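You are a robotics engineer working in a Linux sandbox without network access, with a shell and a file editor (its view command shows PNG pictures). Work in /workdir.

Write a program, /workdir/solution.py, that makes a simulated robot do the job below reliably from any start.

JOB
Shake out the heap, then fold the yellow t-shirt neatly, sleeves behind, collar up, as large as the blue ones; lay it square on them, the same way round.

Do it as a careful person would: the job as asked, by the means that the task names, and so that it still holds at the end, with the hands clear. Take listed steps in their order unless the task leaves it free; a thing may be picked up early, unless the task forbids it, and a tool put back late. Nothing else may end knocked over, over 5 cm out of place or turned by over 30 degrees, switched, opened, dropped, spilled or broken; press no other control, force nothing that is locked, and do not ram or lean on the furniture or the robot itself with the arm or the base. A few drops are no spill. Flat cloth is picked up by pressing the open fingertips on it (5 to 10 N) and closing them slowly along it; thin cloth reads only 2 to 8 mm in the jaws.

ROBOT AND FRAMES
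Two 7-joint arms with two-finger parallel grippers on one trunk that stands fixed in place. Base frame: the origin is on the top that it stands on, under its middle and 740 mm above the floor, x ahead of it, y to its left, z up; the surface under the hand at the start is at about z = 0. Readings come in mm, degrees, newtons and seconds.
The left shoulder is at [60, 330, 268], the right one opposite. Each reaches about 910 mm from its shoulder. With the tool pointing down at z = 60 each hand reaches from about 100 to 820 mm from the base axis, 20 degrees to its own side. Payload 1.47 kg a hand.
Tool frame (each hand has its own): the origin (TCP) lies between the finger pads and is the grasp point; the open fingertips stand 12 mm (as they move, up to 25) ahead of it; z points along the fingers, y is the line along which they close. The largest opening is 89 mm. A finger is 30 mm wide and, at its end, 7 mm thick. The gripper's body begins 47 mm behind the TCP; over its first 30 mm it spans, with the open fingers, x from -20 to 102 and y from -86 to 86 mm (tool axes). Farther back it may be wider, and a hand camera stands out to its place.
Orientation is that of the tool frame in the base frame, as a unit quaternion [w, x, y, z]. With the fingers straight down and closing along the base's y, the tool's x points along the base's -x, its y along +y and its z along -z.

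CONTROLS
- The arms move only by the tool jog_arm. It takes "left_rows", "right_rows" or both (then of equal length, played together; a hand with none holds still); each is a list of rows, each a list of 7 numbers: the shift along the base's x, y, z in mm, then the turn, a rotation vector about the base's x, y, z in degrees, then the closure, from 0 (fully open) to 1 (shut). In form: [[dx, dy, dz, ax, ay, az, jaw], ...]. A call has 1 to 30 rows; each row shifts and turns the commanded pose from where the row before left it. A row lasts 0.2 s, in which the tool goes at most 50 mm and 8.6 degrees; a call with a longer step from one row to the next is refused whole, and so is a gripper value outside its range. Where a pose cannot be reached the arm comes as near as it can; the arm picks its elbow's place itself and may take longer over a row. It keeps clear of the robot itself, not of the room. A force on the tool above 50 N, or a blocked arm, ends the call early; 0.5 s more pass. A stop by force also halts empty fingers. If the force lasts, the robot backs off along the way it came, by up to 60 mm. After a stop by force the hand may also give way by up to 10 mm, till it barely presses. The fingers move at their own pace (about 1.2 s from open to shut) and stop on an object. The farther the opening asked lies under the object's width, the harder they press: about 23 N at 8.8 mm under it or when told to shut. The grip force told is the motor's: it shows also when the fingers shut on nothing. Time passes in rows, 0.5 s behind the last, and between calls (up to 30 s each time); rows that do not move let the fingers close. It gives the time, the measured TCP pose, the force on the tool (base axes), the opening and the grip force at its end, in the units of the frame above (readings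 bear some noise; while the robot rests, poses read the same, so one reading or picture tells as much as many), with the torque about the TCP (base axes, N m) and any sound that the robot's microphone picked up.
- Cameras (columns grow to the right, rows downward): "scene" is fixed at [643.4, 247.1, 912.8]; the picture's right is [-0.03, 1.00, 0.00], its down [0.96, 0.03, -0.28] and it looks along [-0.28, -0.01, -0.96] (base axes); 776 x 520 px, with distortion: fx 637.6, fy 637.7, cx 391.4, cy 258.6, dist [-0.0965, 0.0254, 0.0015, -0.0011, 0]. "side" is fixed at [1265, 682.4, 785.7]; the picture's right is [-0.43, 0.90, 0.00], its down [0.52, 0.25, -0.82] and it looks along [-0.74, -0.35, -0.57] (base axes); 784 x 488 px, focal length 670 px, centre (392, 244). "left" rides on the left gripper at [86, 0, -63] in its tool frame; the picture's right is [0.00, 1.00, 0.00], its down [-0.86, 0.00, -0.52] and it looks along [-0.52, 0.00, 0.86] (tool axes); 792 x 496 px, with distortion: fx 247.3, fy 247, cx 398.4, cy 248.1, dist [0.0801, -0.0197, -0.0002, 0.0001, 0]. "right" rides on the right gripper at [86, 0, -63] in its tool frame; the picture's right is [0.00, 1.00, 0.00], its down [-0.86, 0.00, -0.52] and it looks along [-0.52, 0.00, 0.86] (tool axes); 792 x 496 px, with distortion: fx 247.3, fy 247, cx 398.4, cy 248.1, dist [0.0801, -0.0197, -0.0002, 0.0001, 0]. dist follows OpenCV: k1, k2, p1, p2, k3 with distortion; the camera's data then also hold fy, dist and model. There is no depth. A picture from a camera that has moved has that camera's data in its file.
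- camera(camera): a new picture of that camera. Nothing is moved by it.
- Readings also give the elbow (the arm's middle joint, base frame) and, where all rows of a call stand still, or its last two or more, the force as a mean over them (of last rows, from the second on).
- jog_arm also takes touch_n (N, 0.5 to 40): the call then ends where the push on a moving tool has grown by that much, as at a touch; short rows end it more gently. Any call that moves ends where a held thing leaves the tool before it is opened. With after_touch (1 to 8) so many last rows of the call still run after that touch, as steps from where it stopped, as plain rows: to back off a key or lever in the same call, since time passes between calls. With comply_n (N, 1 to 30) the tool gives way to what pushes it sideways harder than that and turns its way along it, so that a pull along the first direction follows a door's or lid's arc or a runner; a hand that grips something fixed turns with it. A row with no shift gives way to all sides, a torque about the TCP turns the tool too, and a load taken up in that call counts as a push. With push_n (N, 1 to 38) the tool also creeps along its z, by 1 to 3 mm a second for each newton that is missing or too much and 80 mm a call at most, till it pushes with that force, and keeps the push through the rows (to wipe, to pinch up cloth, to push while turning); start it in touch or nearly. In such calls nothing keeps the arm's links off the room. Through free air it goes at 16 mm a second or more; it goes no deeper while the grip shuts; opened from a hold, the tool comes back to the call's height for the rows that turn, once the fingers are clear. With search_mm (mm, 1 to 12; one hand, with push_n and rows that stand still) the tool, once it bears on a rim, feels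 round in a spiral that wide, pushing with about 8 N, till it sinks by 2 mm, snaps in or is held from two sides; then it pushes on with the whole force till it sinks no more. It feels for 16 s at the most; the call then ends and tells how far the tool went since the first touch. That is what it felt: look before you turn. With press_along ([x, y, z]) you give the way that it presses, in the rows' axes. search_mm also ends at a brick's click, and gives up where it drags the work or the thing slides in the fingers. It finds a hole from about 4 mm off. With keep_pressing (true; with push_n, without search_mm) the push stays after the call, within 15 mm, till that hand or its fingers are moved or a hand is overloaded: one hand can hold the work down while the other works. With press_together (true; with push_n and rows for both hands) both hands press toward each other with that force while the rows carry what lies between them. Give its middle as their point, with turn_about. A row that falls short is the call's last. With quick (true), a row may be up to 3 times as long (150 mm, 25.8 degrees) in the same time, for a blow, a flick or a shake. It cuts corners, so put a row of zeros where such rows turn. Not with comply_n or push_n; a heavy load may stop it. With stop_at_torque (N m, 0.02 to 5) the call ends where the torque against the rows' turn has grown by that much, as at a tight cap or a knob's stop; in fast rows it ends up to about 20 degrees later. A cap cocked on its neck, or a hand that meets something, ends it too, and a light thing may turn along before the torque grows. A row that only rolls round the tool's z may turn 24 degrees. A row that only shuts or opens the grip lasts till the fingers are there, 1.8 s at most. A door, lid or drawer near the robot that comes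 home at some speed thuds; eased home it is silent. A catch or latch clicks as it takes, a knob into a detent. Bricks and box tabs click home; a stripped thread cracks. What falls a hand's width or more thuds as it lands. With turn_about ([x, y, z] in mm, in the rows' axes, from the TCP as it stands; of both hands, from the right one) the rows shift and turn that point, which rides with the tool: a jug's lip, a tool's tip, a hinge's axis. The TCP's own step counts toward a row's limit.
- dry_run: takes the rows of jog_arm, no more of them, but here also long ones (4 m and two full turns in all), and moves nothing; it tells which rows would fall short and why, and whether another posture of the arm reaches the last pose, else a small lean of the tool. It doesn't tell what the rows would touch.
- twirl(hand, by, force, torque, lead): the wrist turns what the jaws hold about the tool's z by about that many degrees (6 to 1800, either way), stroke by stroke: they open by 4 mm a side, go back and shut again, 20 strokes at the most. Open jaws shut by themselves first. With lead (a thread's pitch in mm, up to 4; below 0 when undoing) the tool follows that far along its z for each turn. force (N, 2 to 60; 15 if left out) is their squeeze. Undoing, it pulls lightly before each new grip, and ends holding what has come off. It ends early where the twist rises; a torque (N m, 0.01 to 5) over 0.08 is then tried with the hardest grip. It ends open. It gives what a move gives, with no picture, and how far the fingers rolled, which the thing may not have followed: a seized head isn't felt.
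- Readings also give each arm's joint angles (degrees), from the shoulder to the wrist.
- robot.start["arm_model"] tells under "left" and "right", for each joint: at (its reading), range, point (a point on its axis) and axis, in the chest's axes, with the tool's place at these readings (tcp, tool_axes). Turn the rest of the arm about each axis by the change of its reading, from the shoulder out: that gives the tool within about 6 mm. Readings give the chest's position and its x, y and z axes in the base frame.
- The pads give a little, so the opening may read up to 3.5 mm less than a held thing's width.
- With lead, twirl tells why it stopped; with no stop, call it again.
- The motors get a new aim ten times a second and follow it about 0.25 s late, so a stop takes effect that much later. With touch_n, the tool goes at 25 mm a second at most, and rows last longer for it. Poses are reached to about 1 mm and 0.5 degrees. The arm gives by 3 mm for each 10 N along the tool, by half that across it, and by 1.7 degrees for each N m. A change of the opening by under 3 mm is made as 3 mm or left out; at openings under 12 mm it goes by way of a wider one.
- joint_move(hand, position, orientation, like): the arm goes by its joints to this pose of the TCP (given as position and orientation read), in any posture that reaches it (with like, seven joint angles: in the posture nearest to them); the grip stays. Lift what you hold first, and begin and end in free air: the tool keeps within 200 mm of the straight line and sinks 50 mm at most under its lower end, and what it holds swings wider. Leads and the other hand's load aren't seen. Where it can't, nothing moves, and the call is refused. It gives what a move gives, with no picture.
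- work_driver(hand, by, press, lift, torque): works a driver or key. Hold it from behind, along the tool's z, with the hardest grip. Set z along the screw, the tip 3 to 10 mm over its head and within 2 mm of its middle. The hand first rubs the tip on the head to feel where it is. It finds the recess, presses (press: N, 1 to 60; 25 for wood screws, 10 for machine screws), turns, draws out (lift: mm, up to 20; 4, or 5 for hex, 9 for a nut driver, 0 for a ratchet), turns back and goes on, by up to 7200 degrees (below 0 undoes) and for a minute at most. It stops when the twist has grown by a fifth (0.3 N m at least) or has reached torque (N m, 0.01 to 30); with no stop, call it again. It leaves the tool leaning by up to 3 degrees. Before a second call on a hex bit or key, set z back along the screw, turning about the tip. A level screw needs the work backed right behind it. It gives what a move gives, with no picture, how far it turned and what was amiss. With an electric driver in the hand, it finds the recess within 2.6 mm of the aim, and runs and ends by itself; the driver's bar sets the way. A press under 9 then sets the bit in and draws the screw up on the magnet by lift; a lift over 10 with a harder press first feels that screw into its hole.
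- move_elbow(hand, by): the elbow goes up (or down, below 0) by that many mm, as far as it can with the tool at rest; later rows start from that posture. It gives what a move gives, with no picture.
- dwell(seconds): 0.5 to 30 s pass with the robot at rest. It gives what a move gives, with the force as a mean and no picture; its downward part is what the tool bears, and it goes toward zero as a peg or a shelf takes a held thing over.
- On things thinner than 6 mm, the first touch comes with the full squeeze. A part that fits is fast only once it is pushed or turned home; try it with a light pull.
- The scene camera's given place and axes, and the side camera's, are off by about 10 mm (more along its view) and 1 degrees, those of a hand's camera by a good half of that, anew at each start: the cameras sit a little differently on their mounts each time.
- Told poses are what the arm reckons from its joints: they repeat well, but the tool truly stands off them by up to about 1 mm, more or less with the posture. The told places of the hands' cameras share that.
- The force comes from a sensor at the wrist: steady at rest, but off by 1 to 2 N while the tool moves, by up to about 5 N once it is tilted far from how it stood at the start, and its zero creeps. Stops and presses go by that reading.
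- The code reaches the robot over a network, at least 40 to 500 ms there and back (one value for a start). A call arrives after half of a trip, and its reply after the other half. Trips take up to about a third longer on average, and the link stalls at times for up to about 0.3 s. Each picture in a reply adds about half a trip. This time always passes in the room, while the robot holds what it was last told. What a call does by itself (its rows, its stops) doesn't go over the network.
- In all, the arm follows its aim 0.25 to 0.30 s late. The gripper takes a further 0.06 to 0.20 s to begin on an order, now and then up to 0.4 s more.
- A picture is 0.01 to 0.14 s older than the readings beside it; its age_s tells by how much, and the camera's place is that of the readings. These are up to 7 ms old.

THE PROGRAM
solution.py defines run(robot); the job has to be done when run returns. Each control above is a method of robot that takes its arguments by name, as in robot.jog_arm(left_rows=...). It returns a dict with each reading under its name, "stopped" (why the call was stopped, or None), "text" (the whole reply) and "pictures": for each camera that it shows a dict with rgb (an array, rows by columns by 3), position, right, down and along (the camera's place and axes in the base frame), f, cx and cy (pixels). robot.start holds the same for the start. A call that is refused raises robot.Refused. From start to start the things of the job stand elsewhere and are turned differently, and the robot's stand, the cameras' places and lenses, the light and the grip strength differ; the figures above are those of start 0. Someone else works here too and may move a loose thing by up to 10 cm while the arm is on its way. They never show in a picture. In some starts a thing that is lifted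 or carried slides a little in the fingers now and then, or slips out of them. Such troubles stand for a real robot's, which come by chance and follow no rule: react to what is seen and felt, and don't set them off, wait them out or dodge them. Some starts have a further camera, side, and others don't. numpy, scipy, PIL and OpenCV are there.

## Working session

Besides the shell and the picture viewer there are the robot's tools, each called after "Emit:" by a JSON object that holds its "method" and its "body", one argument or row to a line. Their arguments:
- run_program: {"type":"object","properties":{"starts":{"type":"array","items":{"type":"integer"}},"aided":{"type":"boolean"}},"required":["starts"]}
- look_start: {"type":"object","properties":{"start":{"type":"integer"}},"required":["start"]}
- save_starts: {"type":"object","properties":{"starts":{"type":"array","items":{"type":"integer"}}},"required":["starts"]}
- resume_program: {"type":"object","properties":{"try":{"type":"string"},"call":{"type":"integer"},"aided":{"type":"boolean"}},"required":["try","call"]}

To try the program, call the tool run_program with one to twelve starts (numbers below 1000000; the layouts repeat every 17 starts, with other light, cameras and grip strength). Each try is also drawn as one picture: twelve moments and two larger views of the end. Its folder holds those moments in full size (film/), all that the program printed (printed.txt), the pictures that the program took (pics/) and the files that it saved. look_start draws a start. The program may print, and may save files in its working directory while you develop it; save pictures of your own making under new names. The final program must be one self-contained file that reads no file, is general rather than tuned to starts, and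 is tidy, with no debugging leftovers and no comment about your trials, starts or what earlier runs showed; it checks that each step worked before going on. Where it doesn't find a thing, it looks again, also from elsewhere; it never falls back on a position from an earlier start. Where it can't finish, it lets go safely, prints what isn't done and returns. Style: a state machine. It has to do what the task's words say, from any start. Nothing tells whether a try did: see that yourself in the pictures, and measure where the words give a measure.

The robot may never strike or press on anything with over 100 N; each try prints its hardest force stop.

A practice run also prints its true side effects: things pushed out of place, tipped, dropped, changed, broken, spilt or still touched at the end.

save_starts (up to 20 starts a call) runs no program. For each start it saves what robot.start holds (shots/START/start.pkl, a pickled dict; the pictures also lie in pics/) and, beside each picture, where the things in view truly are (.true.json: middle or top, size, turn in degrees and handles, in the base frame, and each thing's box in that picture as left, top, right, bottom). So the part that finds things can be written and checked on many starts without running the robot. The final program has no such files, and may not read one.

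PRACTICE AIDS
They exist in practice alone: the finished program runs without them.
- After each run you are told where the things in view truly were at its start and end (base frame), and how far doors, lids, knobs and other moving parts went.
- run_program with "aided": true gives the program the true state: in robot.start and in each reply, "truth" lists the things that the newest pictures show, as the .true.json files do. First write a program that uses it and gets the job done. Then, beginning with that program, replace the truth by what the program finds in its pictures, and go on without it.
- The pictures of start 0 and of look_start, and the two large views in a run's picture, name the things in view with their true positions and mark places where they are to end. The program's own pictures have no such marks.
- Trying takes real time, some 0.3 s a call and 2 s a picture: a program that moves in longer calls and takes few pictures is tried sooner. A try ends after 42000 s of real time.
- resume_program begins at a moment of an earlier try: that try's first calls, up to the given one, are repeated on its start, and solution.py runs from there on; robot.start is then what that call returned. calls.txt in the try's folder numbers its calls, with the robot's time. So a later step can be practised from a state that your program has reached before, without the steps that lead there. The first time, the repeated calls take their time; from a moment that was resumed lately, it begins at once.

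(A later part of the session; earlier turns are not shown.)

```bash
cd /workdir && cat src/e_moves.py
```

```text
# ---------------------------------------------------------------- moving the hands

PINCH_FORCE, TAUT = 5.0, 3.0
GIVE = 12.0                 # the hands come this much nearer again once the cloth is taut
HANDLING = 12.0             # the cost of having to take the shirt once more
DEPTH = 11.0                # how far inside an edge the middle of the jaws is set
HOVER = 105.0
STEEPEST = 54.0             # the most that the tool may lean in a pinch


class Reach:
    """A coarse table of how hard it is for a hand to be at a place, with its best lean."""
    LEVELS = np.array([5, 140, 280, 420, 560, 700])
    LINE = np.arange(-960, 961, 40.0)

    def __init__(self, planner, hand):
        arm = planner.arms[hand]
        self.base = arm.base
        cells = np.stack(np.meshgrid(self.LINE, self.LINE, self.LEVELS, indexing="ij"), -1)
        near = (norm(cells[..., :2]) < 960) & (planner.room.on_table(cells + arm.base) > -330)
        away = cells[near]
        costs = np.full(len(away), 40.0)
        for extra, swivel in ((0, 0), (25, 0), (-25, 0), (0, 0.6), (0, -0.6), (0, 1.1), (0, -1.1)):
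            hard = (costs > 2) & (norm(away) < (850 if swivel else 1200))
            low, around = away[hard, 2] < 100, bearing(away[hard])
            lean = np.minimum(easy_lean(away[hard]) + extra, np.where(low, STEEPEST, 90))
            q, miss = arm.postures(away[hard] + arm.base, tool_down(around, lean, around), swivel)
            strain = planner.strain(hand, q, miss, planner.columns[other(hand)])
            costs[hard] = np.minimum(costs[hard], strain + (lean / np.where(low, 25, 70)) ** 2 + 2 * swivel ** 2)
        self.costs = np.full(near.shape, 40.0)
        self.costs[near] = np.minimum(costs + (np.maximum(240 - norm(away[:, :2]), 0) / 55) ** 2, 40)

    def cost(self, points):
        x, y, z = np.moveaxis(points - self.base, -1, 0)
        index = [(x - self.LINE[0]) / 40, (y - self.LINE[0]) / 40, np.interp(z, self.LEVELS, range(len(self.LEVELS)))]
        return ndi.map_coordinates(self.costs, np.reshape(index, (3, -1)), order=1, mode="nearest").reshape(x.shape)

    def path_cost(self, paths):
        """The worst cost along paths (..., stages, 3); the arm cannot sweep through the pole."""
        away = paths - self.base
        beside, beyond = away @ np.cross(UP, -self.base) > 0, away @ unit(-self.base) > norm(self.base) - 40
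        swept = (beside[..., 1:] != beside[..., :-1]) & (beyond[..., 1:] | beyond[..., :-1])
        return self.cost(paths).max(-1) + 40 * swept.any(-1)

    def bones(self, points):
        """Roughly where the arm is, from the upper arm to the gripper, with its hand at these points."""
        away, shoulder = points - self.base, self.base + 268 * UP
        lean = np.radians(easy_lean(away))[..., None]
        back = np.cos(lean) * UP - np.sin(lean) * unit(away * [1, 1, 0])
        wrist = points + 272 * back
        span = wrist - shoulder
        rise = np.sqrt(np.maximum(345 ** 2 - norm(span) ** 2 / 4, 0))[..., None]
        elbow = shoulder + 0.46 * span + rise * unit(UP - unit(span) * unit(span)[..., 2:])
        return np.stack([(shoulder + elbow) / 2, elbow, (2 * elbow + wrist) / 3, (elbow + 2 * wrist) / 3, wrist,
                         points + 170 * back, points + 70 * back], -2)


class Grip:
    """A grasp of an edge with all its layers: one finger stands on the cloth and stays there,
    the other is set down beside the cloth and sweeps the edge against the first."""

    def __init__(self, edge, outward, depth=DEPTH, play=15.0):
        self.outward, self.opening, self.play = unit(at_height(outward, 0)), 2 * depth + 12, play
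        self.middle = edge - depth * self.outward
        self.held = self.middle - 0.4 * self.opening * self.outward

    def yaws(self, base):
        """The tool's yaws that close the jaws across the edge, the easier first. A tool that has to lean
        far must close across its lean instead, so that both fingers touch."""
        radial = bearing(self.held - base)
        turn = wrap(2 * (bearing(self.outward) + 90 - radial)) / 2
        allowed = np.interp(easy_lean(self.middle - base), [3, 15, 35], [90, 45, 12])
        if allowed < 90:
            return [radial + np.clip(turn, -allowed, allowed)]
        return [radial + turn, radial + turn - np.copysign(180, turn)]

    def keys(self, yaw, base):
        pitch = min(22 + easy_lean(self.middle - base), STEEPEST)
        lean = -6 * (self.outward @ heading(yaw + 90)) * heading(yaw + 90)
        return [Key(self.middle + UP * HOVER, yaw, (12, pitch + 10, self.play + 10), lean),
                Key(self.middle, yaw, (0, pitch, self.play), lean)]


def lean_apart(keys):
    """Where two hands come close, point their fingers toward each other so that the wrists have room."""
    for rank, pair in enumerate(zip(*keys.values()) if len(keys) == 2 else ()):
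        for key, partner in (pair, pair[::-1]):
            toward = (partner.position - key.position) * [1, 1, 0]
            lean = np.clip((230 - norm(toward)) / 5, 0, 18) * unit(toward)
            key.lean = key.lean + ((lean @ heading(key.yaw)) * heading(key.yaw) if rank == 1 else lean)
    return keys


Lookout = collections.namedtuple("Lookout", "cost hand posture eye seen")


class Handler:
    """Moves the hands about, looks with them, pinches cloth and lets it go."""

    def __init__(self, body, room):
        self.body, self.room = body, room
        self.planner = Planner(body.arms, room)
        self.rng = self.planner.rng
        self.reach = {hand: Reach(self.planner, hand) for hand in HANDS}
        self.bases = {hand: arm.base for hand, arm in body.arms.items()}

    def free(self, points, over_edge=0.0, over_pile=0.0):
        """How far the points lie from the walls and the robot's feet, and from the table's edges and the pile,
        which they may overlap by so much."""
        gaps = [norm(points[..., :2] - post[:2]) - post[2] - 12 for post in self.planner.posts[:3]]
        return np.minimum.reduce(gaps + [self.room.from_walls(points), self.room.on_table(points) + over_edge,
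                                         self.room.pile.outside(points) + over_pile])

    def footing(self, points):
        """How far the points lie from where the fingers find nothing level to press on."""
        return np.minimum(self.free(points, 0, 500), np.abs(self.room.pile.outside(points)))

    def pair_cost(self, left, right):
        """How hard it is for the two hands to go along these paths (..., stages, 3) without the arms meeting."""
        cost = np.array(self.reach["left"].path_cost(left) + self.reach["right"].path_cost(right))
        near = cost < 40
        left, right = self.reach["left"].bones(left[near]), self.reach["right"].bones(right[near])
        cost[near] += (np.maximum(175 - sphere_gaps(left, 0, right, 0).min((1, 2)), 0) / 20) ** 2
        return cost

    # ---- going about with empty hands

    def steps(self, goals):
        """Joint moves that bring the hands to these postures in turn; where they block each other, one steps aside."""
        body, planner = self.body, self.planner

        def orders():
            yield list(goals.items())
            yield list(goals.items())[::-1]
            for hand in HANDS * 3:
                busy = np.linspace(body.posture(other(hand)), goals[other(hand)], 9)
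                refuge = self.aside(hand, busy, False)
                if refuge is not None:
                    yield [(hand, refuge), (other(hand), goals[other(hand)]), (hand, goals[hand])]
            for hand, last in zip(HANDS * 4, np.repeat(HANDS * 2, 2)):
                yield [*((arm, planner.tucked(arm)) for arm in (hand, other(hand))),
                       *((arm, goals[arm]) for arm in (other(last), last))]

        for order in orders():
            stands = {hand: body.posture(hand) for hand in HANDS}
            steps = []
            for hand, goal in order:
                if np.abs(goal - stands[hand]).max() < 0.02:
                    continue
                others = body.arms[other(hand)].spheres(stands[other(hand)][None])[0]
                clear = planner.clearance(hand, goal[None], others)[0] > 4
                route = planner.route(hand, stands[hand], goal, others, HOVER) if clear else None
                if route is None:
                    break
                steps += [(hand, posture) for posture in route]
                stands[hand] = goal
            else:
                return steps
        raise Trouble("there is no free way for the arms")

    def travel(self, goals):
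        """Bring empty hands to these postures, planning anew where an arm comes out otherwise than asked."""
        goals = {**{hand: self.body.posture(hand) for hand in HANDS}, **goals}
        for _ in range(4):
            for hand, posture in self.steps(goals):
                self.body.swing(hand, posture)
                arrived = posture is goals[hand] or np.array_equal(posture, goals[hand])
                if arrived:
                    goals[hand] = self.body.posture(hand)
                if np.abs(self.body.posture(hand) - posture).max() > 0.2:
                    break
            else:
                return
        raise Trouble("the arms do not take the postures asked")

    def resting(self, hand, count):
        """Postures in which an empty hand may wait, its present one first, and their misses."""
        arm, rng = self.body.arms[hand], self.rng
        around = rng.uniform(-150, 150, count)
        places = arm.base + heading(around) * rng.uniform(220, 500, (count, 1)) + UP * rng.uniform(180, 310, (count, 1))
        q, miss = arm.postures(places, tool_down(around + rng.uniform(-60, 60, count)), rng.normal(0, 0.3, count))
        miss += 99 * ~arm.plain(q)
        q[0], miss[0] = self.body.posture(hand), 0
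        return q, miss

    def aside(self, hand, postures, carrying=True):
        """A posture for an idle hand, clear of the other arm in these postures and of what hangs from it; or None."""
        arm, now = self.body.arms[hand], self.body.posture(hand)
        q, miss = self.resting(hand, 250)
        busy = self.body.arms[other(hand)].spheres(postures)[:, 4:]
        cloth = np.array([at_height(p, z) for p in busy[:, -1] for z in np.arange(0, p[2], 130)])
        centres = arm.spheres(q)[:, 4:]
        gap = sphere_gaps(centres, RADII[4:], busy.reshape(-1, 3), np.tile(RADII[4:], len(busy))).min(1)
        brush = sphere_gaps(centres, RADII[4:], cloth, 0).min(1) if carrying else np.inf
        strain = self.planner.strain(hand, q, miss)
        cost = strain + (np.maximum(70 - gap, 0) / 20) ** 2 + (np.maximum(150 - brush, 0) / 50) ** 2 + self.effort(now, q)
        cost[0] -= 1
        best = cost.argmin()
        return q[best] if gap[best] > 20 and strain[best] < 10 else None

    @staticmethod
    def effort(start, goals):
        """How far the postures are from the start; swinging the whole arm round counts most, above all past the pole."""
        past_pole = (goals[..., 0] + 0.7 * goals[..., 2] > 1.85) != (start[0] + 0.7 * start[2] > 1.85)
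        return 0.5 * np.abs(goals - start).max(-1) + 0.8 * (goals[..., 0] - start[0]) ** 2 + 4 * past_pole

    def lookout(self, hand, points, weights, others, watcher=None, plumb=False):
        """A posture in which the hand's camera sees the most of the points, from as steeply above as can be.
        It is not to hide them from a watcher."""
        arm, count = self.body.arms[hand], 260
        middle = np.average(points, 0, weights + 1e-6)
        size = np.clip(norm(points - middle).max(), 170, 330)
        aside = self.rng.normal(size=(count, 3)) * [130, 130, 0] + (arm.base - middle) * self.rng.uniform(0, 0.7, (count, 1)) ** 2
        eyes = middle + aside * self.rng.uniform(1 - plumb, 1, (count, 1)) ** 3
        eyes[:, 2] = size * self.rng.uniform(1.15, 1.9, count).clip(260 / size, 600 / size) + 60 * plumb
        level = tool_down(bearing(eyes - arm.base) + self.rng.uniform(-130, 130, count))
        aim = unit(middle + self.rng.normal(size=(count, 3)) * [40, 40, 0] - eyes)
        pivot = np.cross(level @ unit([-0.33, 0, 0.94]), aim)
        frames = spin(unit(pivot) * np.arcsin(norm(pivot))[:, None]) @ level
        places = eyes - frames @ CAMERA_PLACE
        q, miss = arm.postures(places, frames, self.rng.normal(0, 0.3, count))
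        miss += 99 * ~arm.plain(q)
        if watcher:
            # The second arm may as well stay where it is, or step aside, if it cannot see more.
            q[:40], miss[:40] = self.resting(hand, 40)
            places[:40], frames[:40] = arm.pose(q[:40])
            eyes = places + frames @ CAMERA_PLACE
        centres = arm.spheres(q)
        local = (points - eyes[:, None]) @ frames @ CAMERA_AXES.T
        seen = (np.abs(local[..., 0]) < 1.35 * local[..., 2]) & (np.abs(local[..., 1]) < 0.9 * local[..., 2])
        seen &= unhidden(eyes, points, own_blinds(centres, places, frames))
        seen &= unhidden(eyes, points, np.r_[POLE_SPHERES, with_radii(others, RADII + 12)])
        steep = np.abs(unit(eyes[:, None] - points)[..., 2])
        strain = self.planner.strain(hand, q, miss, others)
        cost = (strain + 100 * (strain > 5) + 0.5 * self.effort(self.body.posture(hand), q) + 30 * (places[:, 2] < 175)
                + 12 * (1 - seen * steep ** 1.5) @ weights + plumb * (norm((eyes - middle)[:, :2]) / 12 + 40 * (~seen).mean(1)))
        if watcher:
            cost += 40 * (~unhidden(np.tile(watcher.eye, (count, 1)), points, with_radii(centres, RADII + 20))).mean(1)
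        best = cost.argmin()
        return Lookout(cost[best], hand, q[best], eyes[best], seen[best])

    def vantage(self, points, plumb=False):
        """The better lookout of the two hands."""
        weights = np.full(len(points), 1 / len(points))
        return min(self.lookout(hand, points, weights, self.planner.columns[other(hand)], plumb=plumb) for hand in HANDS)

    def view(self, camera):
        """A new picture, with the spheres that may hide things in it."""
        view = self.body.look(camera)
        view.blinds = np.concatenate([POLE_SPHERES] + [
            own_blinds(self.body.spheres(hand), *self.body.pose(hand)) if hand == camera
            else with_radii(self.body.spheres(hand), RADII + 14) for hand in HANDS])
        return view

    def survey(self, points, vantage=None):
        """Views of the points from both hands and from the scene camera, the best first.
        Where one hand's vantage is given, the other hand only keeps out of its way."""
        points = points[self.rng.permutation(len(points))[:90]]
        for _ in range(5):
            first = vantage or self.vantage(points)
            weights = np.zeros(len(points)) if vantage else (6 - 5 * first.seen) / (6 - 5 * first.seen).sum()
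            others = self.body.arms[first.hand].spheres(first.posture[None])[0]
            second = self.lookout(other(first.hand), points, weights, others, first)
            if second.cost < 100:
                self.travel({second.hand: second.posture, first.hand: first.posture})
                return [self.view(camera) for camera in (first.hand, second.hand, "scene")]
        raise Trouble("the hands find no place to look from")

    # ---- pinching and carrying

    def hands_for(self, grips):
        """Ways to give one grip or two to the hands: the easier first, with its cost."""
        places = np.array([[grip.middle] for grip in grips])
        if len(grips) == 1:
            ways = [(self.reach[hand].path_cost(places[0]), {hand: grips[0]}) for hand in HANDS]
        else:
            ways = zip(self.pair_cost(places, places[::-1]), (dict(zip(HANDS, grips)), dict(zip(HANDS, grips[::-1]))))
        return sorted((way for way in ways if way[0] < 38), key=lambda way: way[0])

    def plan(self, grips, *designs):
        """The best course that begins with these grips, or None.
        A design gives the keys after the pinch from a hand's name and its yaw there."""
        drafts = []
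        for design, *yaws in itertools.product(designs, *(grip.yaws(self.bases[hand]) for hand, grip in grips.items())):
            keys = {hand: grips[hand].keys(yaw, self.bases[hand]) + design(hand, yaw) for hand, yaw in zip(grips, yaws)}
            drafts.append(Course(self.planner, lean_apart(keys)).draft())
        drafts.sort(key=lambda course: course.cost)
        for done, course in enumerate(drafts[:3], 1):
            if course.polish().strain < 3 * done:
                break
        for course in sorted(drafts, key=lambda course: course.cost):
            if course.strain < 10 and course.prove():
                course.grips = grips
                self.planner.known[len(course.play)].append(course.settled)
                return course
        return None

    def approach(self, course):
        """Bring the hands to the course's first key, and an idle one out of the way."""
        goals = {hand: postures[0] for hand, postures in course.postures.items()}
        if len(goals) == 1:
            hand, = goals
            goals = {other(hand): self.aside(other(hand), course.postures[hand]), **goals}
            if goals[other(hand)] is None:
                raise Trouble("there is no place for the idle arm")
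        self.travel(goals)
        self.check_course(course, 0)
        if Rows(self.body, course.hands).along(course, range(1, course.count), 1e5).shortfall() > 12:
            raise Trouble("the robot foresees that its arms would fall short")

    def go_on(self, course, key):
        return course.go_on(key, {hand: self.body.posture(hand) for hand in course.hands})

    def check_course(self, course, key):
        if not self.go_on(course, key):
            raise Trouble("the arms cannot go on from the postures they took")

    def pinch(self, course):
        """Come down to the course's second key, press lightly and shut the jaws."""
        grips = course.grips
        down, openings = course.poses(1), {hand: grip.opening for hand, grip in grips.items()}
        near = {hand: (place + (sag(frame, openings[hand]) - sag(frame, 8.0)) * UP, frame)
                for hand, (place, frame) in down.items()}
        above = {hand: (place + 25 * UP, frame) for hand, (place, frame) in near.items()}
        Rows(self.body, grips).to(above, 150, openings, 3).to(near, 125).play()
        inward = {hand: frame[:, 1] * (frame[:, 1] @ (grips[hand].held - grips[hand].middle)) * [1, 1, 0]
                  for hand, (_, frame) in down.items()}
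        Rows(self.body, grips).rest(3).by(inward, opening=0.0).play(push_n=PINCH_FORCE, press_along=[0, 0, -1])

    def holding(self, least=1.0):
        """The hands that have at least so much cloth between shut jaws."""
        return [hand for hand in HANDS if self.body.opening[hand] < 1 and self.body.width(hand) > least]

    def carry(self, course, stages, speeds, homeward=False):
        """Go through stages of the course. If the cloth slips from one hand, the other lays it down all the same:
        at the course's end or, if homeward, where it was taken. Arms that get stuck take it back too."""
        held = self.holding()
        try:
            Rows(self.body, course.hands).along(course, stages, speeds).play()
            if self.holding() != held:
                raise Slip("the cloth is no longer in the jaws")
        except Trouble as trouble:
            if self.holding():
                homeward = homeward or not isinstance(trouble, Slip)
                now = min(np.arange(1, max(stages) + 0.1, 0.25), key=lambda stage: sum(
                    norm(place - self.body.pose(hand)[0]) for hand, (place, _) in course.poses(stage).items()))
                rest = [now, *(range(int(now), 1, -1) if homeward else range(int(now) + 1, course.count - 2))]
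                Rows(self.body, course.hands).along(course, rest, 300).play()
                self.let_go(course, *((0.8, 0) if homeward else ()))
            raise

    def stretch(self, course, key):
        """Move the hands apart to a key's span, or till the cloth is taut, and narrow the rest of the course by as much.
        If the arms cannot go on so close together, one of them lets go."""
        wanted, rows = course.poses(key), Rows(self.body, HANDS)
        line = wanted["left"][0] - wanted["right"][0]
        ends = {hand: wanted[hand][0] + unit(line) * side * GIVE / 2 for hand, side in zip(HANDS, (1, -1))}
        rows.by({hand: ends[hand] - self.body.pose(hand)[0] for hand in HANDS}, 50).play(touch_n=TAUT)
        short = norm(line) + GIVE - norm(self.body.pose("left")[0] - self.body.pose("right")[0])
        planned, settled = dict(course.places), course.settled
        for hand in HANDS:
            course.places[hand] = planned[hand] + unit(planned[other(hand)] - planned[hand]) * short / 2
        if not self.go_on(course, key):
            Rows(self.body, [min(HANDS, key=self.body.width)]).by(0 * UP, opening=40.0).play()
            course.places, course.settled = planned, settled
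            Rows(self.body, HANDS).along(course, [key], 200).play()
            self.check_course(course, key)

    def let_go(self, course, *stages):
        """Open a little, stroke the pinched cloth flat on the way to the last key but one, and leave by the last."""
        stroke, leave = (course.poses(stage) for stage in stages or (course.count - 2, course.count - 1))
        gap = max(self.body.width(hand) for hand in course.hands) + 20
        rise = {hand: (sag(frame, gap + 6) - sag(frame, 0) + 0.5) * UP for hand, (_, frame) in stroke.items()}
        (Rows(self.body, course.hands).by(rise, opening=gap, least=2)
         .to({hand: (place + rise[hand], frame) for hand, (place, frame) in stroke.items()}, 120)
         .to(leave, 250, WIDEST).play())

    def let_go_anywhere(self):
        """After a trouble: lower what hangs from the hands, open them and rise clear of the table."""
        body = self.body
        busy = [hand for hand in HANDS if body.opening[hand] < WIDEST - 5 or body.pose(hand)[0][2] < HOVER - 15]
        if not busy:
            return
        heights = {hand: body.pose(hand)[0][2] for hand in busy}
        down = {hand: self.vertical(hand, min(HOVER - heights[hand], 0) * bool(self.holding())) + UP for hand in busy}
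        Rows(body, busy).by(down).by(2 * UP, opening={hand: max(body.opening[hand], 40) for hand in busy}, least=3).play()
        up = {hand: self.vertical(hand, max(HOVER + 20 - body.pose(hand)[0][2], 0)) + UP for hand in busy}
        Rows(body, busy).by(up, 150).by(2 * UP, opening=WIDEST, least=2).play()

    def vertical(self, hand, wanted):
        """As much of a shift straight up or down as the arm has room for."""
        arm, others, q = self.body.arms[hand], self.body.spheres(other(hand)), self.body.posture(hand)[None]
        (place, frame), reached = arm.pose(q), 0.0
        allowed = max(self.planner.strain(hand, q, np.zeros(1), others)[0] + 2, 12)
        for shift in np.linspace(0, wanted, 9)[1:]:
            q, miss = arm.follow(q, place + shift * UP, frame, 3)
            if self.planner.strain(hand, q, miss, others)[0] > allowed:
                break
            reached = shift
        return reached * UP
```

```bash
cd /workdir && cat src/b_arm.py
```

```text
# ---------------------------------------------------------------- the arms and the room

# Spheres round the right arm standing upright: link, place from the shoulder, radius. The left is its mirror image.
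LINK_SPHERES = np.array([
    (0, 0, 0, -225, 54), (0, 0, 0, -150, 46), (0, 0, 0, -70, 46), (0, 0, 15, 0, 50),
    (1, 0, 75, 0, 52), (1, 0, 80, 65, 50), (1, 0, 65, 135, 52), (1, 0, 0, 155, 48),
    (2, 10, 0, 225, 48), (2, 52, 15, 293, 48), (2, 52, -30, 293, 48),
    (3, 52, -80, 293, 48), (3, 15, -80, 345, 48), (3, -25, -60, 390, 48), (3, -25, 0, 400, 47),
    (4, -25, 0, 470, 44), (4, -25, -50, 555, 40), (4, -25, -55, 635, 42),
    (5, -25, 0, 635, 45), (5, -101, 0, 625, 48), (5, -101, 0, 700, 46)], float)
# A hand's place is that of its shut fingertips, this far ahead of the TCP.
TIP = 25.0
# Spheres round the gripper and its camera, in tool axes from the fingertips.
TOOL_SPHERES = np.array([(0, 0, -155, 52), (0, 0, -110, 48), (0, 52, -73, 30), (0, -52, -73, 30),
                         (86, 0, -88, 24), (-45, 0, -115, 25), (0, 0, -35, 22)], float)
RADII = np.r_[LINK_SPHERES[:, 4], TOOL_SPHERES[:, 3]]
SHOULDER, WRIST, GRIPPER = 8, 17, len(LINK_SPHERES)   # where these parts end or begin among the spheres
FLOOR_GRACE = np.r_[[999] * SHOULDER, [12] * (GRIPPER - SHOULDER), 12, 12, 32, 32, 12, 12, 999]
POLE = [((0, 0, 0), (0, 0, 60), 50), ((45, 0, 100), (-100, 0, 100), 32),
        ((-5, 0, 120), (-160, 0, 780), 24), ((-110, -25, 825), (-110, 25, 825), 75)]
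STRAIGHT_ELBOW = 26.0
ROOMY = 40.0        # a gap that leaves room to spare
TUCKED = np.array([0, -42, 0, 156, 0, 66, 0])     # joint angles with the arm drawn in
TABLE_LENGTH, TABLE_DEPTH = 1430.0, 810.0
SHELF_DEPTH, SHELF_HEIGHT, SHELF_MARGIN = 300.0, 678.0, 30.0


class Arm:
    """Kinematics of one arm, for many postures at once (radians)."""

    def __init__(self, model, chest, mirrored):
        self.at = np.radians(model["at"])
        self.limits = np.radians(model["range"])
        self.points = np.array(model["point"]) + chest
        self.axes = unit(model["axis"])
        self.base = at_height(self.points[0], 0)
        self.tool = Rotation.from_matrix(np.array(model["tool_axes"]).T).as_matrix()
        self.tip = np.array(model["tcp"]) + chest + TIP * self.tool[:, 2]
        self.cross = np.array([np.cross(np.eye(3), a) for a in self.axes])
        self.cross2 = self.cross @ self.cross
        turns, shifts = self.chain(np.zeros((1, 7)))
        link = LINK_SPHERES[:, 0].astype(int)
        upright = self.points[0] + LINK_SPHERES[:, 1:4] * [1, -1 if mirrored else 1, 1]
        self.link = np.r_[link, np.full(len(TOOL_SPHERES), 6)]
        self.centres = np.r_[np.einsum("sab,sa->sb", turns[0, link], upright - shifts[0, link]),
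                             self.tip + TOOL_SPHERES[:, :3] @ self.tool.T]

    def chain(self, q):
        d = (q - self.at)[..., None, None]
        turns = np.eye(3) + np.sin(d) * self.cross + (1 - np.cos(d)) * self.cross2
        shifts = self.points[..., None] - turns @ self.points[..., None]
        for j in range(1, 7):
            shifts[:, j] = shifts[:, j - 1] + turns[:, j - 1] @ shifts[:, j]
            turns[:, j] = turns[:, j - 1] @ turns[:, j]
        return turns, shifts[..., 0]

    def pose(self, q):
        turns, shifts = self.chain(q)
        return turns[:, 6] @ self.tip + shifts[:, 6], turns[:, 6] @ self.tool

    def spheres(self, q):
        turns, shifts = self.chain(q)
        return np.einsum("nsab,sb->nsa", turns[:, self.link], self.centres) + shifts[:, self.link]

    def plainness(self, q):
        """Above 0 where a joint move can be trusted to end in the posture: the wrist is well ahead of the first axis."""
        wrist = self.spheres(q)[:, WRIST + 1] - self.base
        return np.minimum(200 * (q[:, 1] + 1), (wrist * heading(np.degrees(q[:, 0] * self.axes[0, 2]))).sum(1) - 110)

    def plain(self, q):
        return self.plainness(q) > 0

    def follow(self, q, position, frame, steps):
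        """Go toward tool poses with the least joint motion, as the arm's controller does. Also gives the miss."""
        for _ in range(steps):
            turns, shifts = self.chain(q)
            tip = turns[:, 6] @ self.tip + shifts[:, 6]
            axes = (turns @ self.axes[..., None])[..., 0]
            levers = tip[:, None] - (turns @ self.points[..., None])[..., 0] - shifts
            jacobian = np.concatenate([np.cross(axes, levers), 200 * axes], 2)
            m = frame @ np.swapaxes(turns[:, 6] @ self.tool, 1, 2)
            twist = np.stack([m[:, 2, 1] - m[:, 1, 2], m[:, 0, 2] - m[:, 2, 0], m[:, 1, 0] - m[:, 0, 1]], 1) / 2
            angle = np.arctan2(norm(twist), (np.einsum("nii->n", m) - 1) / 2)
            error = np.c_[position - tip, 200 * unit(twist) * angle[:, None]]
            gram = np.swapaxes(jacobian, 1, 2) @ jacobian + 30 * np.eye(6)
            dq = (jacobian @ np.linalg.solve(gram, error[..., None]))[..., 0]
            dq *= np.minimum(1, 0.5 / np.maximum(np.abs(dq).max(1), 1e-9))[:, None]
            q = np.clip(q + dq, self.limits[:, 0], self.limits[:, 1])
        return q, norm(error)

    def postures(self, position, frame, swivel):
        """An elbow-up posture for each tool pose, with the elbow swung out by about so much. Also gives the miss."""
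        wrist = position - 272 * frame[:, :, 2] - self.points[0]
        around = np.arctan2(wrist[:, 1], wrist[:, 0])
        reach = np.clip(norm(wrist) - 50, 120, 620)
        hand = self.axes[0, 2]
        q = np.zeros((len(position), 7))
        q[:, 2] = swivel
        q[:, 0] = hand * around - 0.7 * q[:, 2]
        q[:, 3] = 0.4 + np.arccos((reach ** 2 - 298 ** 2 - 351 ** 2) / (2 * 298 * 351))
        q[:, 1] = np.arctan2(norm(wrist[:, :2]), wrist[:, 2]) - 0.5 * q[:, 3]
        q[:, 5] = np.pi - q[:, 1] - q[:, 3]
        twist = turn_between(self.pose(q)[1], frame)
        q[:, 6] = -hand * twist[:, 2]
        return self.follow(np.clip(q, self.limits[:, 0], self.limits[:, 1]), position, frame, 14)


class Room:
    """The table, with a wall and shelves along one side, a wall at one end and a fan off the other."""

    def __init__(self, angle, end, wall):
        self.axes = np.array([heading(angle), heading(angle + 90), UP])   # to the free end, to the wall, up
        self.end, self.wall = end, wall
        self.pile = None

    def on_table(self, points):
        """How far inside the table's outline the points lie."""
        u, v = points @ self.axes[0] - self.end, points @ self.axes[1] - self.wall
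        return np.minimum(np.minimum(-u, u + TABLE_LENGTH), np.minimum(-v, v + TABLE_DEPTH))

    def from_walls(self, points):
        return np.minimum(self.wall - points @ self.axes[1], points @ self.axes[0] - self.end + TABLE_LENGTH)

    def ground(self, points):
        """The height at which cloth would lie at these points: it drapes down from the pile."""
        if self.pile is None:
            return 0 * points[..., 0]
        return self.pile.height * np.clip(0.85 - self.pile.outside(points) / 50, 0, 1)

    def gaps(self, centres):
        """The gap between each sphere of an arm and the nearest fixed thing."""
        u, v, z = np.moveaxis(centres @ self.axes.T - [self.end, self.wall, 0], -1, 0)
        beside, below = np.maximum(-SHELF_DEPTH - v, 0), np.maximum(SHELF_HEIGHT - z, 0)
        shelf = np.sqrt(beside ** 2 + below ** 2 + np.maximum(u - 10, 0) ** 2)
        along = np.maximum(np.minimum(np.abs(u + 215), np.abs(u + TABLE_LENGTH - 215)) - 25, 0)
        bracket = np.sqrt(along ** 2 + np.maximum(-255 - v, 0) ** 2 + np.maximum(SHELF_HEIGHT - 25 - z, 0) ** 2)
        fan = np.sqrt((u - 470) ** 2 + (v + 420) ** 2 + (z - 250) ** 2) - 260
        gap = np.minimum.reduce([shelf - SHELF_MARGIN, bracket - SHELF_MARGIN / 2, fan, -v, u + TABLE_LENGTH])
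        for a, b, radius in POLE:
            gap = np.minimum(gap, segment_distance(centres, a, b) - radius)
        floor = np.hypot(z - self.ground(centres), np.minimum(self.on_table(centres), 0))
        return np.minimum(gap, floor + FLOOR_GRACE) - RADII


def sphere_gaps(a, a_radii, b, b_radii):
    """For each sphere of a, the gap to the nearest of b."""
    squares = (a * a).sum(-1)[..., None] + (b * b).sum(-1)[..., None, :] - 2 * a @ np.swapaxes(b, -1, -2)
    return (np.sqrt(np.maximum(squares, 0)) - b_radii).min(-1) - a_radii


def winding(centres):
    """How far an arm with these spheres is wound round the pole."""
    x, y, z = np.moveaxis(centres, -1, 0)
    return np.unwrap(np.arctan2(y, x + 0.235 * np.maximum(z - 100, 0)))[..., -1]


def sag(frame, opening):
    """How far the lowest corner of the fingertips of a leaning hand lies under their middle."""
    return np.abs(frame[..., 2, :2]) @ [15, opening / 2 + 4]


def easy_lean(away):
    """How far the tool had best lean outward at points this far from its arm's foot: more where high or far."""
    radius, z = norm(away[..., :2]), away[..., 2]
    return np.maximum(np.clip((z - 200) * 0.22, 0, 75) * np.clip((radius - 220) / 250, 0, 1),
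                      np.clip((np.hypot(radius, 0.5 * z) - 660) * 0.27, 0, 70))


class Planner:
    """Finds postures and paths that keep the arms off the room, the pole and each other."""

    def __init__(self, arms, room):
        self.arms, self.room = arms, room
        self.rng = np.random.default_rng(0)
        self.known = collections.defaultdict(list)      # the settings of courses found so far, by their length
        # What stays of an arm wherever it is moved aside: its column and the room round its shoulder.
        rank = np.arange(len(RADII))
        column = np.where(rank[:, None] < 4, UP * (45 + 70 * rank[:, None]),
                          55 * heading(60.0 * rank) + UP * (270 + 60 * ((rank[:, None] - 4) // 6)))
        self.columns = {hand: arm.base + column for hand, arm in arms.items()}
        # What hanging cloth has to pass: x, y and radius of the feet, the pole and the bar on it.
        self.posts = np.array([(*arm.base[:2], 52) for arm in arms.values()] + [(0, 0, 46), (-70, 0, 36)])

    def gaps(self, centres, others=None):
        """The gaps from an arm's spheres to the room, to its own shoulder and to the other arm's spheres."""
        own = sphere_gaps(centres[..., WRIST:, :], RADII[WRIST:], centres[..., :SHOULDER + 1, :], RADII[:SHOULDER + 1])
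        between = [] if others is None else [sphere_gaps(centres, RADII, others, RADII)]
        return np.concatenate([self.room.gaps(centres)[..., 4:], own + 5, *between], -1)

    def clearance(self, hand, q, others=None):
        return self.gaps(self.arms[hand].spheres(q), others).min(-1)

    def faults(self, hand, q, miss, gaps):
        """What is amiss in each posture: 0 where there is room to spare, over 3 where it will not do."""
        limits = self.arms[hand].limits
        spare = np.degrees(np.minimum(q - limits[:, 0], limits[:, 1] - q))
        spare[..., 3] = np.minimum(spare[..., 3], (np.degrees(q[..., 3]) - STRAIGHT_ELBOW) / 2)
        return np.maximum(np.concatenate([(ROOMY - gaps) / 9, (10 - spare) / 2.5, miss[..., None] / 3 - 1], -1), 0)

    def strain(self, hand, q, miss, others=None):
        """Under 1 for a posture with room to spare, over 10 for one that will not do."""
        return self.faults(hand, q, miss, self.gaps(self.arms[hand].spheres(q), others)).max(-1) ** 2

    def tucked(self, hand):
        """A posture with the arm drawn in and turned to where it has room."""
        q = np.radians(TUCKED + self.rng.normal(size=(12, 7)) * [50, 5, 5, 4, 5, 10, 30])
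        return q[(self.clearance(hand, q, self.columns[other(hand)]) + 99 * self.arms[hand].plain(q)).argmax()]

    def route(self, hand, start, goal, others, floor):
        """Postures that lead from start to goal by straight joint moves, the hand staying above floor.
        Among the postures tried on the way are some with the arm tucked in, to turn past the pole."""
        arm = self.arms[hand]
        ends = np.array([start, goal])
        at_ends = self.clearance(hand, ends, others)
        floor = min(floor, arm.pose(ends)[0][:, 2].min() - 15)

        def roomy(q):
            """Only near a tight start or goal may the arm be as tight as there."""
            least = (at_ends - 3 + 25 * np.abs(q[:, None] - ends).max(2)).min(1)
            return self.clearance(hand, q, others) > np.minimum(least, 22)

        def free(a, b):
            q = (a[:, None] + np.linspace(0, 1, 22)[:, None] * (b - a)[:, None]).reshape(-1, 7)
            ok = roomy(q) & (arm.pose(q)[0][:, 2] > floor)
            return ok.reshape(len(a), -1).all(1)

        if free(ends[:1], ends[1:])[0]:
            return [goal]
        trees = [[[start]], [[goal]]]
        for attempt in range(14):
            mix = self.rng.uniform(-0.1, 1.1, size=(150, 7))
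            via = start + mix * (goal - start) + self.rng.normal(size=(150, 7)) * (0.2 + 0.06 * attempt)
            if attempt:
                via[:60, 1:6] = np.radians(TUCKED[1:6] + self.rng.normal(size=(60, 5)) * [12, 12, 9, 15, 20])
                via[:30, 0] = ends[np.arange(30) % 2, 0] + 0.15 * self.rng.normal(size=30)
            via = np.clip(via, arm.limits[:, 0] + 0.1, arm.limits[:, 1] - 0.1)
            via = via[roomy(via) & arm.plain(via)]
            if not len(via):
                continue
            links = []
            for tree in trees:
                tips = np.array([branch[-1] for branch in tree])
                nearest = np.abs(via[:, None] - tips).max(2).argmin(1)
                links.append((nearest, free(tips[nearest], via)))
            both = np.flatnonzero(links[0][1] & links[1][1])
            if len(both):
                paths = [trees[0][links[0][0][i]] + [via[i]] + trees[1][links[1][0][i]][::-1] for i in both]
                path = min(paths, key=lambda path: np.abs(np.diff(path, axis=0)).max(1).sum())
                short = [start]
                while len(path) > 1:
                    reached = free(np.tile(path[0], (len(path) - 1, 1)), np.array(path[1:]))
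                    path = path[1 + max(np.flatnonzero(reached), default=0):]
                    short.append(path[0])
                return short[1:]
            for tree, (nearest, ok) in zip(trees, links):
                tree += [tree[nearest[i]] + [via[i]] for i in np.flatnonzero(ok)[:25]]
        return None


class Key:
    """A key point of a hand's path. The tool points down at a yaw and leans along a level vector, in degrees.
    The planner may add as much turn about the tool's x (roll), y (pitch) and z (swing) as given, and may shift
    the hands together along x, y and z and turn them about their middle by as much as they may roam.
    A key that leaves no turn open gets what the key before it gets."""

    def __init__(self, position, yaw, loose=(0, 0, 0), lean=0 * UP, roam=(0, 0, 0, 0)):
        self.position, self.yaw = np.array(position, float), float(yaw)
        self.loose, self.lean, self.roam = loose, lean, roam

    def frame(self):
        return tool_down(self.yaw, norm(self.lean), bearing(self.lean))


def between_keys(places, frames, stages):
    """Poses part of the way from key to key: stage 2.5 is midway between keys 2 and 3."""
    key = np.minimum(np.asarray(stages).astype(int), places.shape[-2] - 2)
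    share = (stages - key)[..., None]
    turn = turn_between(frames[..., key, :, :], frames[..., key + 1, :, :])
    return ((1 - share) * places[..., key, :] + share * places[..., key + 1, :], spin(share * turn) @ frames[..., key, :, :])


class Course:
    """The way of one hand or both along their keys. What the keys leave open is settled by numbers from -1 to 1:
    for each hand the swivel of its elbow at the start and its turns at each key, then the roaming at each key."""

    def __init__(self, planner, keys):
        self.planner, self.hands = planner, list(keys)
        self.places, self.yaws, self.loose, self.wanted = (
            {hand: np.array([part(key) for key in keys[hand]], float) for hand in keys}
            for part in (lambda key: key.position, lambda key: key.yaw, lambda key: key.loose, Key.frame))
        self.roam = np.array([key.roam for key in keys[self.hands[0]]], float)
        self.count = count = len(self.roam)
        self.leads = np.maximum.accumulate(np.arange(count) * self.loose[self.hands[0]].any(1))
        self.play = np.concatenate([np.r_[1, self.loose[hand].ravel()] for hand in keys] + [self.roam.ravel()])
        self.owners = np.r_[np.tile(np.r_[0, np.repeat(range(count), 3)], len(keys)), np.repeat(range(count), 4)]
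        index = np.arange(len(self.play))
        self.numbers = {hand: np.r_[index[k * (1 + 3 * count):][:1 + 3 * count], index[-4 * count:]] for k, hand in enumerate(keys)}
        legs = np.max([np.maximum(norm(np.diff(self.places[hand], axis=0)) / 70, np.abs(np.diff(self.yaws[hand])) / 20)
                       for hand in keys], 0)
        self.stages = np.r_[0, np.concatenate([key + np.linspace(0, 1, int(leg) + 2)[1:] for key, leg in enumerate(legs)])]
        self.begun = None       # the arms' postures at the first of the stages, once they are on their way
        self.grips = self.settled = self.postures = self.strain = self.cost = None

    def key_poses(self, hand, numbers):
        turns = (numbers[:, 1:1 + 3 * self.count].reshape(-1, self.count, 3) * self.loose[hand])[:, self.leads]
        roams = (numbers[:, -4 * self.count:].reshape(-1, self.count, 4) * self.roam)[:, self.leads]
        axes = np.radians(turns[..., None, :]) * tool_down(self.yaws[hand])
        both = spin(np.radians(roams[..., 3:]) * UP)
        frames = both @ spin(axes[..., 2]) @ spin(axes[..., 0] + axes[..., 1]) @ self.wanted[hand]
        middle = np.mean(list(self.places.values()), 0)
        places = middle + roams[..., :3] + (both @ (self.places[hand] - middle)[..., None])[..., 0]
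        return places + sag(frames, 0.0)[..., None] * UP, frames

    def poses(self, stage):
        """Each hand's place and frame at a key, or part of the way on to the next."""
        keys = {hand: self.key_poses(hand, self.settled[None, self.numbers[hand]]) for hand in self.hands}
        return {hand: between_keys(places[0], frames[0], np.float64(stage)) for hand, (places, frames) in keys.items()}

    def track(self, hand, numbers):
        """One arm's postures, spheres and faults at all stages, and what else is not to its liking."""
        planner, arm = self.planner, self.planner.arms[hand]
        places, frames = self.key_poses(hand, numbers)
        if self.begun:
            q, miss = np.tile(self.begun[hand], (len(numbers), 1)), np.zeros(len(numbers))
            places[:, int(self.stages[0])], frames[:, int(self.stages[0])] = arm.pose(q)
        else:
            q, miss = arm.postures(places[:, 0], frames[:, 0], 1.3 * numbers[:, 0])
            miss = np.maximum(miss, 13 - 0.4 * arm.plainness(q))
        places, frames = between_keys(places, frames, self.stages)
        steps = [(q, miss)]
        for stage in range(1, len(self.stages)):
            steps.append(arm.follow(steps[-1][0], places[:, stage], frames[:, stage], 3))
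        q, miss = (np.stack(part, 1) for part in zip(*steps))
        centres = arm.spheres(q.reshape(-1, 7)).reshape(*miss.shape, -1, 3)
        miss[:, 1:] += 30 * (np.abs(np.diff(winding(centres))) > np.pi)
        gaps = planner.gaps(centres, planner.columns[other(hand)] if len(self.hands) == 1 else None)
        angles = np.degrees(q)
        # The controller is hard to foretell with the elbow shut or swung far out, or with the wrist straight.
        unsure = np.maximum(np.c_[angles[..., 3] - 145, np.abs(angles[..., 2]) - 75, 25 - np.abs(angles[..., 5])], 0) / 20
        dislikes = np.c_[unsure, 0.8 * np.diff(q, axis=1).reshape(len(q), -1), 0.5 * numbers]
        return q, centres, planner.faults(hand, q, miss, gaps).reshape(len(q), -1), dislikes

    def judge(self, settings):
        """For many settings of the numbers: the residuals of each arm and of the pair, the strain and the postures."""
        faults, dislikes, postures, centres = {}, {}, {}, {}
        for hand in self.hands:
            numbers, back = np.unique(settings[:, self.numbers[hand]], axis=0, return_inverse=True)
            postures[hand], centres[hand], faults[hand], dislikes[hand] = (part[back.ravel()] for part in self.track(hand, numbers))
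        if len(self.hands) == 2:
            left, right = centres["left"], centres["right"]
            cloth = left[..., -1:, :2] + np.linspace(0, 1, 6)[:, None] * (right - left)[..., -1:, :2]
            gaps = np.concatenate([sphere_gaps(left, RADII, right, RADII),
                                   sphere_gaps(cloth, -20, self.planner.posts[:, :2], self.planner.posts[:, 2])], -1)
            faults["pair"] = np.maximum(ROOMY - gaps, 0).reshape(len(gaps), -1) / 9
        residuals = {part: np.c_[0.6 * amiss ** 1.5, dislikes.get(part, amiss[:, :0])] for part, amiss in faults.items()}
        return residuals, np.max([amiss.max(1) for amiss in faults.values()], 0) ** 2, postures

    def choose(self, settings):
        """Keep the best of these settings."""
        residuals, strains, postures = self.judge(settings)
        costs = sum((part ** 2).sum(1) for part in residuals.values())
        best = costs.argmin()
        self.settled, self.strain, self.cost = settings[best], strains[best], costs[best]
        self.postures = {hand: postures[hand][best] for hand in self.hands}

    def draft(self, count=64):
        """Settle the numbers roughly: draw some round an easy lean, and pair the best of each hand.
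        Those of earlier courses are tried too."""
        rng, settings = self.planner.rng, np.zeros((count, len(self.play)))
        for hand in self.hands:
            away, loose = self.places[hand] - self.planner.arms[hand].base, np.maximum(self.loose[hand], 1)
            easy = np.einsum("kab,ka->kb", tool_down(self.yaws[hand]), easy_lean(away)[:, None] * heading(bearing(away) - 90))
            drift = (0.85 * rng.normal(size=(count, 1, 3)) + 0.35 * rng.normal(size=(count, self.count, 3))) * np.linspace(0, 1.5, count)[:, None, None]
            turns = np.clip(easy / loose, -1, 1) + 0.5 * drift * np.minimum(loose, 50) / loose
            settings[:, self.numbers[hand][:1 + turns[0].size]] = np.c_[0.45 * rng.normal(size=count), turns.reshape(count, -1)]
        settings = np.clip(settings, -1, 1) * (self.play > 0)
        residuals, pairs = self.judge(settings)[0], np.zeros((7 ** len(self.hands), len(self.play)))
        for hand, ranks in zip(self.hands, np.indices([7] * len(self.hands))):
            best = np.argsort((residuals[hand] ** 2).sum(1))[ranks.ravel()]
            pairs[:, self.numbers[hand]] = settings[best][:, self.numbers[hand]]
        self.choose(np.array([*pairs, *self.planner.known[len(self.play)][-12:]]) * (self.play > 0))
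        return self

    def polish(self, rounds=14):
        """Improve the numbers by damped least squares."""
        nudges = 0.02 * np.eye(len(self.play))[self.play > 0]
        for done in range(rounds):
            cost, now = self.cost, self.settled
            residuals = np.concatenate(list(self.judge(np.r_[[now], now + nudges])[0].values()), 1)
            slopes = residuals[1:] - residuals[0]
            pull = -slopes @ residuals[0]
            free = np.sign(pull) * now[self.play > 0] < 1
            gram = slopes[free] @ slopes[free].T
            steps = [np.linalg.solve(gram + damping * np.eye(len(gram)), pull[free]) @ nudges[free]
                     for damping in 2e-5 * max(cost, 10) * 4.0 ** np.arange(-1, 6)]
            self.choose(np.clip(now + np.r_[[0 * now], steps], -1, 1))
            if self.cost > cost - max(0.04 * cost, 0.4) or (self.strain > 14 and self.cost * (self.cost / cost) ** (rounds - done) > 600):
                break
        return self

    def prove(self):
        """Tells whether the course also holds between its stages."""
        self.stages = np.interp(np.arange(2 * len(self.stages) - 1) / 2, np.arange(len(self.stages)), self.stages)
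        planned, cost = self.strain, self.cost
        self.choose(self.settled[None])
        if self.strain > max(planned + 1.5, 5):
            self.polish(4)
        self.cost = cost + 2 * (self.strain - planned)
        return self.strain < 10

    def go_on(self, key, postures):
        """Reckon the rest of the way anew from the arms' true postures at a key. Tells whether it can be done."""
        self.begun, self.stages, self.play = postures, self.stages[self.stages >= key], self.play * (self.owners > key)
        planned = self.strain
        self.choose(self.settled[None])
        if self.strain > max(planned + 1.5, 5):
            self.polish(5)
        return self.strain < 14
```

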